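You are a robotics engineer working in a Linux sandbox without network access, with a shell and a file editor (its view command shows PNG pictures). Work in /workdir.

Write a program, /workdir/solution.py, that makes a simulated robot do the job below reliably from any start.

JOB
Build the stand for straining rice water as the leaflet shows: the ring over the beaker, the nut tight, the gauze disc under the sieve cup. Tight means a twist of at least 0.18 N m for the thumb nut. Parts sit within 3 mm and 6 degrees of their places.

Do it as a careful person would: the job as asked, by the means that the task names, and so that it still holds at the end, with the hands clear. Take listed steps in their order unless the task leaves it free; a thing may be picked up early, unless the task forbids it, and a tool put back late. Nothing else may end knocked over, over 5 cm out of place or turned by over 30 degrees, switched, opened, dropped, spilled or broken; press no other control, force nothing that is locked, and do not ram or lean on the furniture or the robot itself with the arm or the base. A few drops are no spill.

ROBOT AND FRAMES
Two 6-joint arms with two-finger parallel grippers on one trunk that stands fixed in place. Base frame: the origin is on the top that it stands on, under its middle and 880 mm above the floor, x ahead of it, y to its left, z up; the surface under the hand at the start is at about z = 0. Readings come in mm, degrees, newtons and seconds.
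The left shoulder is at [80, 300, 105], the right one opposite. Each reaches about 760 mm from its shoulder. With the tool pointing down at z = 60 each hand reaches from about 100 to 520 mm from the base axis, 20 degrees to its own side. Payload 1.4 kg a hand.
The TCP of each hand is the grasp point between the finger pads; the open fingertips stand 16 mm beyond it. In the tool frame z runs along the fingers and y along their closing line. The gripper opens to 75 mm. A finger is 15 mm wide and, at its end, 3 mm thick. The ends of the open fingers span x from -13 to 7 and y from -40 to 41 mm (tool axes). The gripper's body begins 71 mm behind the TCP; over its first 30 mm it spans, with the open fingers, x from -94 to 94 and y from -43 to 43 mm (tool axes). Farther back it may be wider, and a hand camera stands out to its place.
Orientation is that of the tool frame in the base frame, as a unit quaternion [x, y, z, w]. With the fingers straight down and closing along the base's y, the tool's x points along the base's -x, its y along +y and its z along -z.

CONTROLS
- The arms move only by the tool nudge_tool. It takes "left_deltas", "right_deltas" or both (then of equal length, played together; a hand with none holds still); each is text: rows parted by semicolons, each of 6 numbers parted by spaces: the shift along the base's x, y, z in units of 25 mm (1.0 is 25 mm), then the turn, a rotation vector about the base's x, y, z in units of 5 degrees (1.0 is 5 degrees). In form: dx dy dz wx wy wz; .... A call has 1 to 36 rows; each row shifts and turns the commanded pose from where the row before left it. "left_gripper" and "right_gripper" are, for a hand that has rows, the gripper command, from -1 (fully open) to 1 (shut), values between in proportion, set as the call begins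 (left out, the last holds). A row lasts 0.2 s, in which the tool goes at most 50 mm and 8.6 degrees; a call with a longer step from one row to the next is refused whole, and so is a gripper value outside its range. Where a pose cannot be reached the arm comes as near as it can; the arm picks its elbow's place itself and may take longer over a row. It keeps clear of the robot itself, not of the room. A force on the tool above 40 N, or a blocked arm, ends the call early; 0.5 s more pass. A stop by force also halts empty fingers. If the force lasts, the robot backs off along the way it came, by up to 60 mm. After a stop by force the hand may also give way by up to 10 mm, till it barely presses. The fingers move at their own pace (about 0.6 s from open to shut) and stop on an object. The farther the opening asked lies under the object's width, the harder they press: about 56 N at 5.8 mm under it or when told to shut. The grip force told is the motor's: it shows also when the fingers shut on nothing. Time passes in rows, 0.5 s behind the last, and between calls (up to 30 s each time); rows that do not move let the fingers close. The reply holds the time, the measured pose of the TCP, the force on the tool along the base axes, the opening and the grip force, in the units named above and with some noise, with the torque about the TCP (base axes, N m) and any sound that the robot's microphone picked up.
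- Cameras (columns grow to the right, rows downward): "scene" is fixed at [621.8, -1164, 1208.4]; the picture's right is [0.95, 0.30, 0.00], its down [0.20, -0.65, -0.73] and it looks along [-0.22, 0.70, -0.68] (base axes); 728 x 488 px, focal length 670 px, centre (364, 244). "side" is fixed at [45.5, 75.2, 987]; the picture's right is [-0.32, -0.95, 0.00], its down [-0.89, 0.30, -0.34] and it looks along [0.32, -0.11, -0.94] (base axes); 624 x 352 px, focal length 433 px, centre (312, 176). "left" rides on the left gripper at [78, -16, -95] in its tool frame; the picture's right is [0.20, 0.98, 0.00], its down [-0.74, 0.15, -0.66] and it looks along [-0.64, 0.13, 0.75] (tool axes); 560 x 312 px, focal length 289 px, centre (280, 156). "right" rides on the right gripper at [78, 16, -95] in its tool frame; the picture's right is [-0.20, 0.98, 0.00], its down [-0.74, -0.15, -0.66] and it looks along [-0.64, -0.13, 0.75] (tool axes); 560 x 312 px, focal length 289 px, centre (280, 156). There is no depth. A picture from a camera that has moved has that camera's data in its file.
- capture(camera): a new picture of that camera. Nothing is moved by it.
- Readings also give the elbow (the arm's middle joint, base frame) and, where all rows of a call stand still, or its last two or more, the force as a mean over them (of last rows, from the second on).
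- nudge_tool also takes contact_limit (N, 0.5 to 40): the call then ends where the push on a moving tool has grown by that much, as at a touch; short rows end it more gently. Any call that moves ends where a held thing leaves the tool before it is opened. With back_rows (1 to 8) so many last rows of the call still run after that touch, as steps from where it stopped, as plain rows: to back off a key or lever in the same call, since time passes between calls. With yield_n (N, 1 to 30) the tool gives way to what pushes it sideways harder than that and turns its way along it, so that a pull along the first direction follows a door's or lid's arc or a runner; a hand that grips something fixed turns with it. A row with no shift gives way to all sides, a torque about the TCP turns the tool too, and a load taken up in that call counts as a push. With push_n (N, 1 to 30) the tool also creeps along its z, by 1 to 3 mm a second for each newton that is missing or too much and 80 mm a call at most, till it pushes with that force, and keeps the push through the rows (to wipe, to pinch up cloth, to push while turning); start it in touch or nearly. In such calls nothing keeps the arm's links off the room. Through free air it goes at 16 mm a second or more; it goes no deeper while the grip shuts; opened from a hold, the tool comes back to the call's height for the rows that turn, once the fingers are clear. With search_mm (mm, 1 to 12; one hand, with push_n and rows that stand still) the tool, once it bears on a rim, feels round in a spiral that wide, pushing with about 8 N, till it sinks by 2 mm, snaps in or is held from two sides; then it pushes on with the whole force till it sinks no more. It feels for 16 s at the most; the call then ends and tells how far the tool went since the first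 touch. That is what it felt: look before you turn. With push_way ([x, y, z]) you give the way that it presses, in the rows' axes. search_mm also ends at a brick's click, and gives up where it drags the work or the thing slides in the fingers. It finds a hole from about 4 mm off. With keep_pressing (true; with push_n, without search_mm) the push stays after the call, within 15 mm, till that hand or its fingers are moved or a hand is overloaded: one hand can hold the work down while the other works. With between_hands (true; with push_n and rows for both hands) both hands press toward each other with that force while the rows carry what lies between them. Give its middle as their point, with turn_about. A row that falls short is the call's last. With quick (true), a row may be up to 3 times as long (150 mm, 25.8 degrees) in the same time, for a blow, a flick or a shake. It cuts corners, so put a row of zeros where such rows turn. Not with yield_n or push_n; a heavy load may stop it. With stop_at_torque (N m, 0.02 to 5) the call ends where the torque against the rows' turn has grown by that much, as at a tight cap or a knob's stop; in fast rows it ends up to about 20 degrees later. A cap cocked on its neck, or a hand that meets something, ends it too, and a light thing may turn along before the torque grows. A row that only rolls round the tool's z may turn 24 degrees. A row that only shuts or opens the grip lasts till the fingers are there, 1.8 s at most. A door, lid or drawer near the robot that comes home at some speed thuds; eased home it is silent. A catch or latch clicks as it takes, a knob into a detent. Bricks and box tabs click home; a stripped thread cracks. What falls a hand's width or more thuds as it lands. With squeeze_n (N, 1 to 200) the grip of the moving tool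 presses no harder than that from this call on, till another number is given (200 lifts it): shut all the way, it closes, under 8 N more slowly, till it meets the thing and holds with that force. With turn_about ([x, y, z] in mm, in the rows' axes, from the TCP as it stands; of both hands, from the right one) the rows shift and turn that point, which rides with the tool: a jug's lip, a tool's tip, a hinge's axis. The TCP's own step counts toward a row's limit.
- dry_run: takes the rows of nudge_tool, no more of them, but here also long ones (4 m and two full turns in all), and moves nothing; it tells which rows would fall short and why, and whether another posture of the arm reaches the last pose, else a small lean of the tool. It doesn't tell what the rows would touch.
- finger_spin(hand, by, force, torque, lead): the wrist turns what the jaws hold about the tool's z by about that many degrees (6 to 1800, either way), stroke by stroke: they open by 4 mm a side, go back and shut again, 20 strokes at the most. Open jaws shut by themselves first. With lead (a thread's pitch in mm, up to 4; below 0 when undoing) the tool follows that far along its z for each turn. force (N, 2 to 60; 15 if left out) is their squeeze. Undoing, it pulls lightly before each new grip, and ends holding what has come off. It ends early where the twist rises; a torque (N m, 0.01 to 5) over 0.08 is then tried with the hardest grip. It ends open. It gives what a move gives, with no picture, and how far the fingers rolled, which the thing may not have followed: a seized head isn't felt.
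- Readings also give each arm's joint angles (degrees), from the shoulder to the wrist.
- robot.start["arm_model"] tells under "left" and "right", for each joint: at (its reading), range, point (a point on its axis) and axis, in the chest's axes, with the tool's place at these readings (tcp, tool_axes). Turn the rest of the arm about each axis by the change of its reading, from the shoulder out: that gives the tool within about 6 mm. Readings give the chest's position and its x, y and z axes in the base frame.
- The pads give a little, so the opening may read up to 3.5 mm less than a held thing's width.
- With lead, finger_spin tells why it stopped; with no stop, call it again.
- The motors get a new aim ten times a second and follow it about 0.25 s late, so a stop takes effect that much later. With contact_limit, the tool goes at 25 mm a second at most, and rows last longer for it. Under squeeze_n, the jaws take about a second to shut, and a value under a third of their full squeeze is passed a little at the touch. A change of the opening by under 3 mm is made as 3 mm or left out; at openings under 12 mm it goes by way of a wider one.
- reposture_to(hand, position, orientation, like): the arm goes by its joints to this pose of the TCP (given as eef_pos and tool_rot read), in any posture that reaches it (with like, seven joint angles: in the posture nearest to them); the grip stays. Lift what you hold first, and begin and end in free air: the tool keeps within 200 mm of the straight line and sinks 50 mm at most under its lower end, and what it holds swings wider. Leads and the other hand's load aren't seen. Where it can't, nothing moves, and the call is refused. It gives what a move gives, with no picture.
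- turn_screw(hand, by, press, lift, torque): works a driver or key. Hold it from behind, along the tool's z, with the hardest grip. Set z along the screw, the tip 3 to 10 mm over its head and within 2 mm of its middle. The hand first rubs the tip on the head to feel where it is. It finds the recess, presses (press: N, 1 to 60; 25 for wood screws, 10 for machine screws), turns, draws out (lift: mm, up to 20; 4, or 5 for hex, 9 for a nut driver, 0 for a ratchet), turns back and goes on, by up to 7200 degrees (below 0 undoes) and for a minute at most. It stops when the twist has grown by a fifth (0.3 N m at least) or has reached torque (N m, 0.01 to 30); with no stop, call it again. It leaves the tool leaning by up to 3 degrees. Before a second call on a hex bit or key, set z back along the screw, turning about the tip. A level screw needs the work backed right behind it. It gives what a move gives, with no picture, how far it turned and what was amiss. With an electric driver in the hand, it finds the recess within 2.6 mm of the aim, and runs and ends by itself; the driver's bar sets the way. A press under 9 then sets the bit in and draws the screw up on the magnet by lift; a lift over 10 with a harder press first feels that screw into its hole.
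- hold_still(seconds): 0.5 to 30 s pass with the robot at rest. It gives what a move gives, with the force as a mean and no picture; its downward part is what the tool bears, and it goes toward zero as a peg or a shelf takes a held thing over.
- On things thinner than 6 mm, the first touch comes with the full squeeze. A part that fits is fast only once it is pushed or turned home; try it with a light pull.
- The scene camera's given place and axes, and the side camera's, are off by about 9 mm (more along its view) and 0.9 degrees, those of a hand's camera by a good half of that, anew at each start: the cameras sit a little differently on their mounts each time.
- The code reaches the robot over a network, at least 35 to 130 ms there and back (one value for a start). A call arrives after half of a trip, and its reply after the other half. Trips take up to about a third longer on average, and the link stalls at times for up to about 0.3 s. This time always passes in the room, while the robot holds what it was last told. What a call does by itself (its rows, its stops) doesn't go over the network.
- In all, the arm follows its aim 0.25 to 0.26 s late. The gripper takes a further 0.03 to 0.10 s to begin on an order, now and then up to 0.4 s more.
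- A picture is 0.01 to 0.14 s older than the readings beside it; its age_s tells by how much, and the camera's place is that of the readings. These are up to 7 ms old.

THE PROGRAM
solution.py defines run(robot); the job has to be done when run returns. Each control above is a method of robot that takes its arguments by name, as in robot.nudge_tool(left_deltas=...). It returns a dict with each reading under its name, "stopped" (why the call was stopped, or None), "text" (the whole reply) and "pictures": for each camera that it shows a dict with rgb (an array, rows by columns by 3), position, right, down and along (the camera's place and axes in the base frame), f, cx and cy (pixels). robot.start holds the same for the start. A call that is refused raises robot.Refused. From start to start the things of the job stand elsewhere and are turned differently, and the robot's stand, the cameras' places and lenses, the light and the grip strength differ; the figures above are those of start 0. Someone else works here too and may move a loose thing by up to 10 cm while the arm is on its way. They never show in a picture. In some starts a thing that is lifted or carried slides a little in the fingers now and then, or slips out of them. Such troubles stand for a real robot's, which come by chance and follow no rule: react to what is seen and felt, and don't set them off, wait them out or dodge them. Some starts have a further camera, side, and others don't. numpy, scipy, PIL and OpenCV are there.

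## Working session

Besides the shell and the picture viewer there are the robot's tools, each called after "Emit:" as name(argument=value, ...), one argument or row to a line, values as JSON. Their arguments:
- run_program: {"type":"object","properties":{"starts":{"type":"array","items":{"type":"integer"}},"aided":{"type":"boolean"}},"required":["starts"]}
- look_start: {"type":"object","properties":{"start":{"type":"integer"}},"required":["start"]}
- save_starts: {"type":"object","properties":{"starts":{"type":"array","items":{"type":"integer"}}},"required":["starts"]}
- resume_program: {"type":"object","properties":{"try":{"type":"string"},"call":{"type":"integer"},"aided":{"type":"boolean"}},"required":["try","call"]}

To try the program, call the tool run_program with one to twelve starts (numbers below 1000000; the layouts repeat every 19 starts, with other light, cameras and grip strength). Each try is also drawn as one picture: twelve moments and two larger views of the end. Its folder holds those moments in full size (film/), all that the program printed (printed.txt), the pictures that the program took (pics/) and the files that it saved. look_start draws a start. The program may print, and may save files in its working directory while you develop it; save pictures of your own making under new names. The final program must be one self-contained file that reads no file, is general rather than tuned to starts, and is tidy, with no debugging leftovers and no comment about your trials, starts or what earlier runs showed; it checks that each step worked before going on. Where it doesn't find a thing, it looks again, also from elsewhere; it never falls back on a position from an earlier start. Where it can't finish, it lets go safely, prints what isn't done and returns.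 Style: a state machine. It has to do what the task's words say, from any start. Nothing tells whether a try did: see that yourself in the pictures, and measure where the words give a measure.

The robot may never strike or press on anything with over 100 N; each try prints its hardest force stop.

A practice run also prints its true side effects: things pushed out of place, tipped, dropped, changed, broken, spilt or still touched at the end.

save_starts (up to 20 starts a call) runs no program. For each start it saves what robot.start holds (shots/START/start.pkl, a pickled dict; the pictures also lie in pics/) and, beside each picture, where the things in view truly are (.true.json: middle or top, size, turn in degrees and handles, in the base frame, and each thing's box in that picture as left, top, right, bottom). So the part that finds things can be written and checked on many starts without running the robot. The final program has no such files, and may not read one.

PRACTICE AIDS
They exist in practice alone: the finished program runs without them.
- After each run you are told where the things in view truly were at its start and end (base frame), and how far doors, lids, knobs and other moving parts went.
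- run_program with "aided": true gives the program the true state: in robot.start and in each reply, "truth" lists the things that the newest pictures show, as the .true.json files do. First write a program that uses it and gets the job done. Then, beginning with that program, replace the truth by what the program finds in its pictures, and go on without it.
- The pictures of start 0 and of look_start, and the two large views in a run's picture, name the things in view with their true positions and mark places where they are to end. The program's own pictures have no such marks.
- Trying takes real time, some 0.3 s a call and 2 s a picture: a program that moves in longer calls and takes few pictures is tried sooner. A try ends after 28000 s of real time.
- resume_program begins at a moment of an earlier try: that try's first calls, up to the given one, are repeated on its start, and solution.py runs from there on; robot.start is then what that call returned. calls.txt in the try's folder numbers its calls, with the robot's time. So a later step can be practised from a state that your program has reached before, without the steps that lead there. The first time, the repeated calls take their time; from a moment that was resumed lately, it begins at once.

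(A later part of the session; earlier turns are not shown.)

View /workdir/v/a.png

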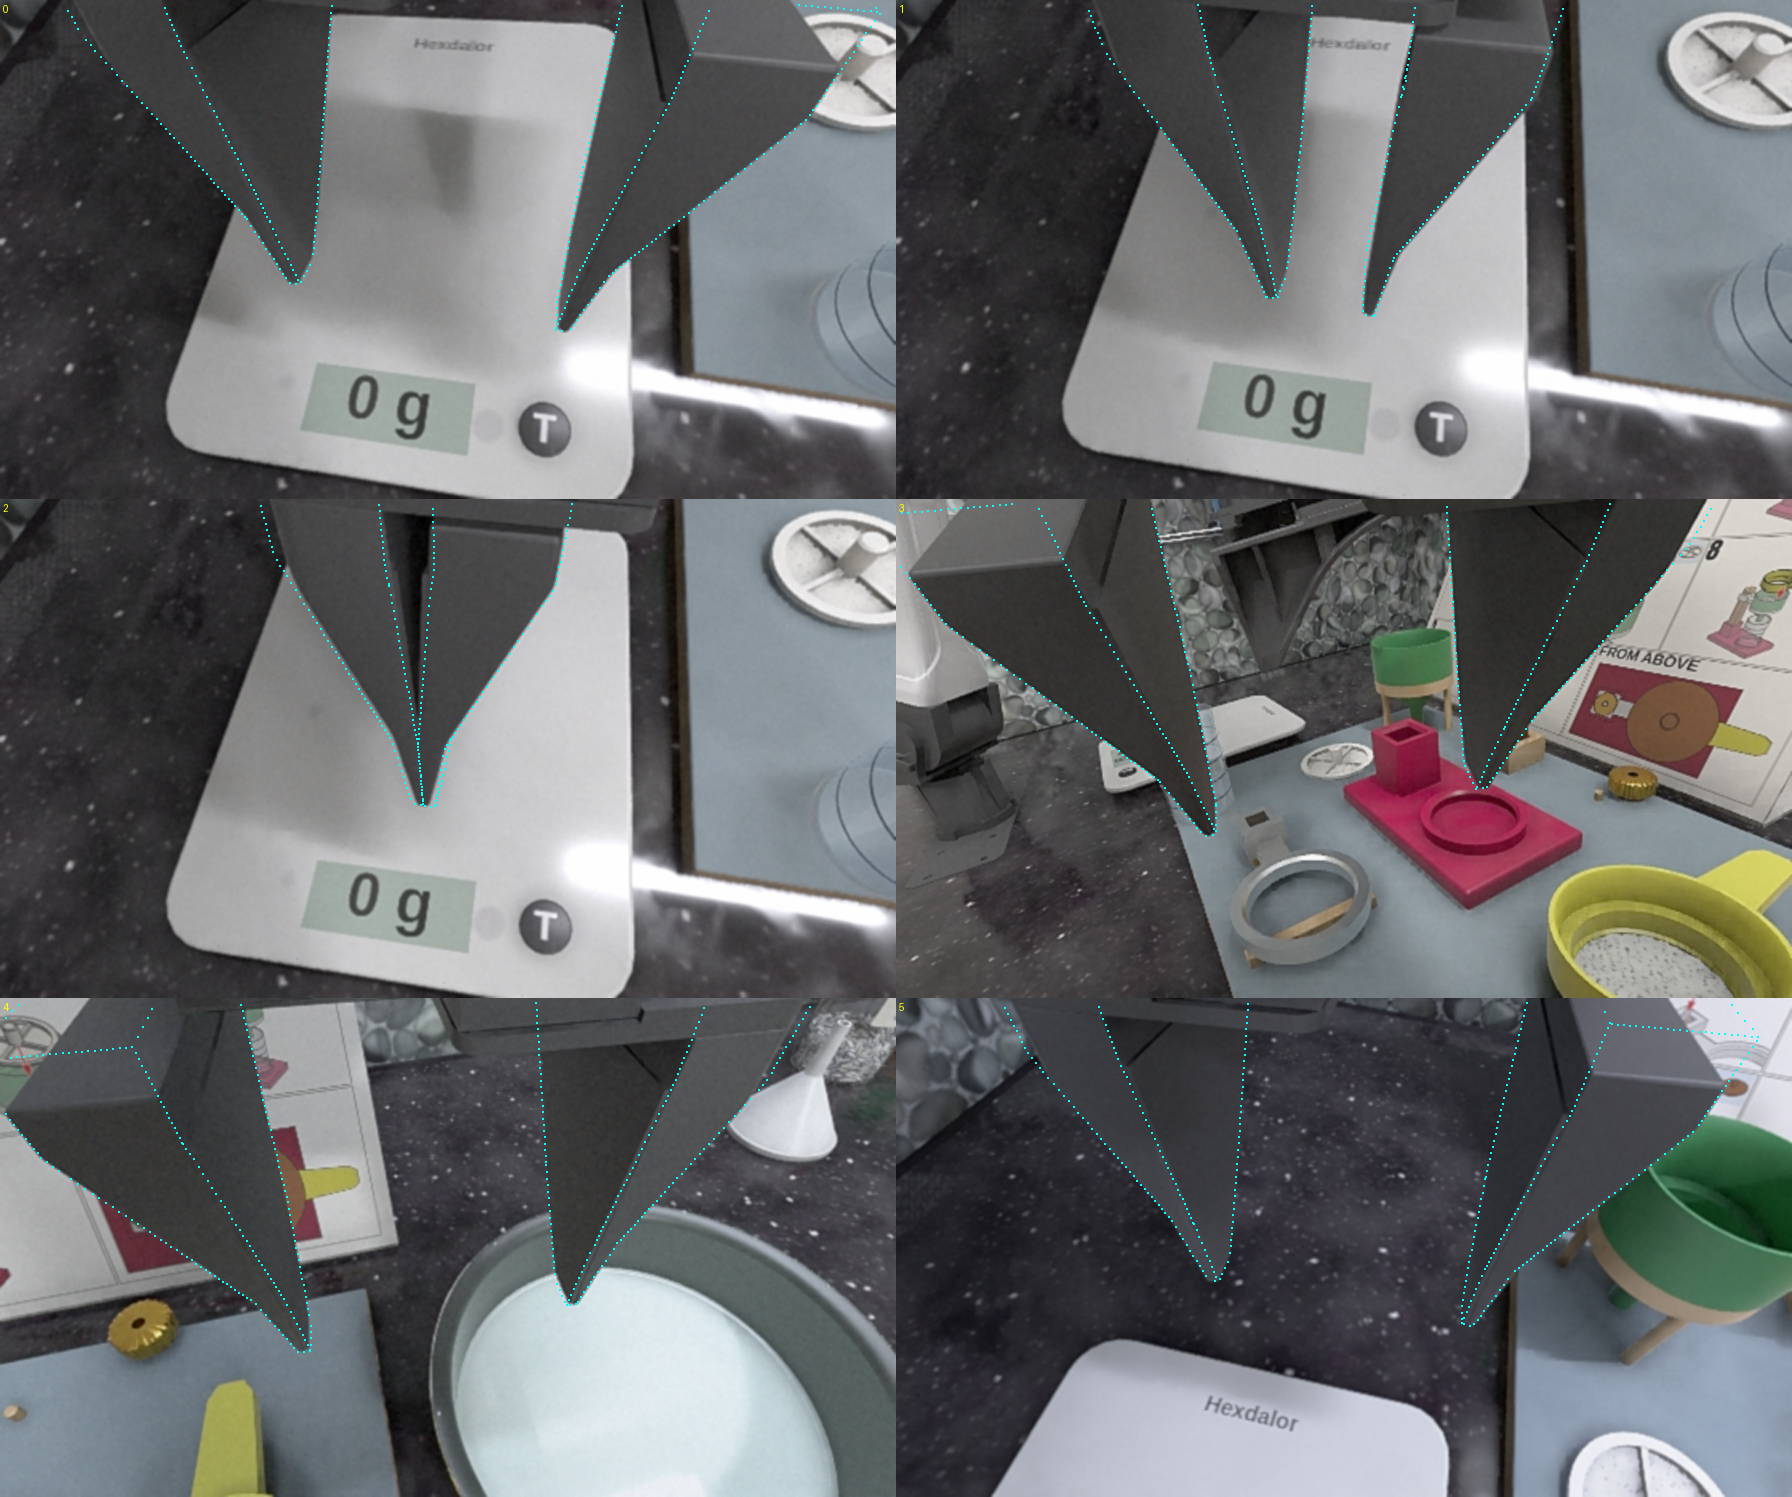

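```bash
cd /workdir && sed -n '80,140p' runs/009_start25/solution.py; grep -i -A14 puls runs/009_start25/printed.txt | head -60; wc runs/009_start25/printed.txt
```

```text
        return r
def run(robot):
    D=JDrv(robot); h='right'; k=D.kin[h]; rec=[]; rng=np.random.default_rng(0)
    D.rep(h,[340,-290,200],tool(0,20))
    p=np.array([380,-20,190.]); R=tool(40,27)
    r=D.go(h,p,R)
    q0=k.ik(p,R)[0][k.idx]; q=D.meas(h,r); d=np.array([.45,1.4,1.0,1.5,.85,1.0])
    def do(tag,qs,qt):
        nonlocal q
        r=D.play(h,qs); q1=D.meas(h,r); rec.append((tag,q.copy(),np.array(qs),qt,q1,r['t'])); q=q1
    for n in range(24):   # decaying dither about random targets
        qt=q0+rng.normal(size=6)*[.3,.5,.5,.8,.5,.5]
        if n%3==0: am=np.linspace(1.8,.3,12); sg=(-1.)**np.arange(12); tag='dither1'
        elif n%3==1: am=np.linspace(1.8,.3,24); sg=(-1.)**(np.arange(24)//2); tag='dither2'
        else: am=np.linspace(2.2,.6,34); sg=(-1.)**np.arange(34); tag='dither3'
        do(tag,[qt+a*s_*d*[1,1,1,-1,-1,1] for a,s_ in zip(am,sg)]+[qt],qt)
    for n in range(40):   # compensated step, then relax
        qt=q0+rng.normal(size=6)*[.3,.5,.5,.8,.5,.5]
        do('step',[qt+d*np.sign(qt-q)]*3+[qt],qt)
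    for n in range(40):   # pulses
        a=rng.uniform(.8,2.4,6)*np.where(np.abs(q-q0)>.8,np.sign(q0-q),rng.choice([-1,1],6))
        do('pulse',[q+a*d,q],a)
    for n in range(12):   # approach from above
        qt=k.ik(p+np.r_[rng.normal(size=2)*2,0],R)[0][k.idx]; qa=k.ik(p+[0,0,25],R)[0][k.idx]-q0; qa[[0,4,5]]=[1.5,2.5,2.5]
        do('up',[qt+qa]*2,qt+qa); m=(4,12)[n%2]
        do('down%d'%m,[qt+qa*t-np.sign(qa)*d for t in np.linspace(1,0,m)],qt)
    pickle.dump(rec,open('rec.pkl','wb'))
  26  285 1413 runs/009_start25/printed.txt
```

```bash
cd /workdir && python3 -c "
import pickle,numpy as np
np.set_printoptions(precision=2,suppress=True,linewidth=220)
for s in (25,3):
    rec=pickle.load(open('runs/009_start%d/rec.pkl'%s,'rb')); P=[r for r in rec if r[0]=='pulse']; d=np.array([.45,1.4,1.0,1.5,.85,1.0])
    a=np.array([r[3]*d for r in P]); m=np.array([r[4]-r[1] for r in P])
    for j in range(5):
        for sg in (1,-1):
            i=np.flatnonzero(np.sign(a[:,j])==sg); i=i[np.argsort(abs(a[i,j]))]
            print(s,j,sg,' '.join('%.1f:%.2f'%(abs(a[k,j]),sg*m[k,j]) for k in i[::2]))
"
```

```text
25 0 1 0.4:-0.01 0.5:-0.11 0.5:-0.01 0.6:0.05 0.6:0.12 0.7:-0.10 0.8:-0.00 0.9:0.01 0.9:0.18 1.0:-0.17
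25 0 -1 0.4:0.05 0.5:-0.01 0.5:-0.01 0.6:0.15 0.7:0.06 0.7:-0.03 0.8:-0.13 0.9:-0.01 1.0:0.06 1.1:-0.10
25 1 1 1.3:0.00 2.4:0.39
25 1 -1 1.1:-0.01 1.3:-0.01 1.4:-0.01 1.5:0.03 1.5:0.01 1.7:0.03 1.9:0.06 1.9:-0.01 2.1:0.02 2.2:0.10 2.3:0.04 2.3:-0.01 2.5:0.19 2.5:0.02 2.7:0.03 3.0:0.12 3.2:-0.03 3.2:0.44
25 2 1 1.1:-0.02 1.4:-0.00 1.5:-0.02 1.8:0.60 2.1:-0.01 2.3:1.47
25 2 -1 0.8:0.05 0.9:0.01 1.0:-0.03 1.2:0.03 1.2:0.58 1.5:-0.43 1.7:-0.05 1.8:0.40 2.0:0.66 2.0:0.03 2.1:-0.17 2.1:-0.01 2.2:-0.07 2.4:0.32
25 3 1 1.4:0.01 1.7:-0.00 1.8:0.13 2.2:0.20 2.3:0.18 2.4:0.02 2.6:0.24 2.7:0.01 2.8:0.04 3.0:0.06 3.1:0.37
25 3 -1 1.2:0.02 1.5:0.04 1.6:0.01 1.6:0.08 2.1:0.10 2.6:0.31 2.8:0.00 3.2:0.20 3.2:0.87
25 4 1 0.7:-0.00 0.7:0.04 0.8:-0.06 0.9:0.02 1.1:-0.00 1.3:0.01 1.4:0.18 1.6:-0.01 1.7:0.14 1.7:0.13 1.8:0.07 1.9:0.15
25 4 -1 0.8:-0.00 0.9:0.02 0.9:-0.09 1.2:-0.05 1.4:0.14 1.6:0.02 1.8:0.11 1.9:0.28
3 0 1 0.4:0.06 0.5:-0.02 0.6:0.14 0.7:0.14 0.9:0.09 0.9:0.21
3 0 -1 0.4:-0.01 0.5:-0.05 0.5:-0.04 0.5:0.05 0.6:-0.05 0.6:-0.09 0.7:-0.05 0.7:0.07 0.8:-0.04 0.9:-0.01 0.9:0.04 1.0:0.17 1.0:0.12 1.1:0.02
3 1 1 1.3:0.03 1.9:0.03 2.2:0.12 2.5:0.50
3 1 -1 1.1:-0.04 1.3:-0.04 1.4:-0.01 1.5:-0.02 1.5:-0.03 1.7:-0.00 1.9:0.05 2.1:-0.00 2.2:0.03 2.3:-0.01 2.4:-0.03 2.5:0.07 2.7:0.21 3.0:0.23 3.2:0.28 3.2:0.52
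3 2 1 1.0:0.05 1.5:0.88 1.6:0.38 2.1:1.18 2.3:0.02 2.4:0.89
3 2 -1 0.8:-0.02 0.9:0.00 1.1:-0.00 1.2:-0.03 1.2:0.00 1.4:0.03 1.6:0.67 1.8:0.04 1.8:0.04 2.0:0.14 2.0:0.01 2.0:0.26 2.2:0.41 2.2:0.72 2.4:0.00
3 3 1 1.4:0.02 1.6:0.05 1.8:-0.02 1.9:0.03 2.2:-0.00 2.3:-0.01 2.6:0.35 2.7:0.03 2.8:0.33 3.1:0.45 3.3:0.74
3 3 -1 1.2:-0.03 1.5:0.23 1.6:0.03 2.1:0.29 2.3:0.03 2.6:0.22 2.8:0.06 3.0:0.25 3.2:0.34
3 4 1 0.7:-0.01 0.7:-0.01 0.8:-0.03 0.9:0.06 1.1:-0.06 1.3:-0.05 1.4:0.06 1.6:-0.02 1.7:0.08 1.7:0.13 1.8:0.05 1.9:0.07
3 4 -1 0.8:0.10 0.9:0.01 0.9:0.08 1.2:0.08 1.4:0.03 1.6:0.06 1.8:0.04 1.9:-0.02
```

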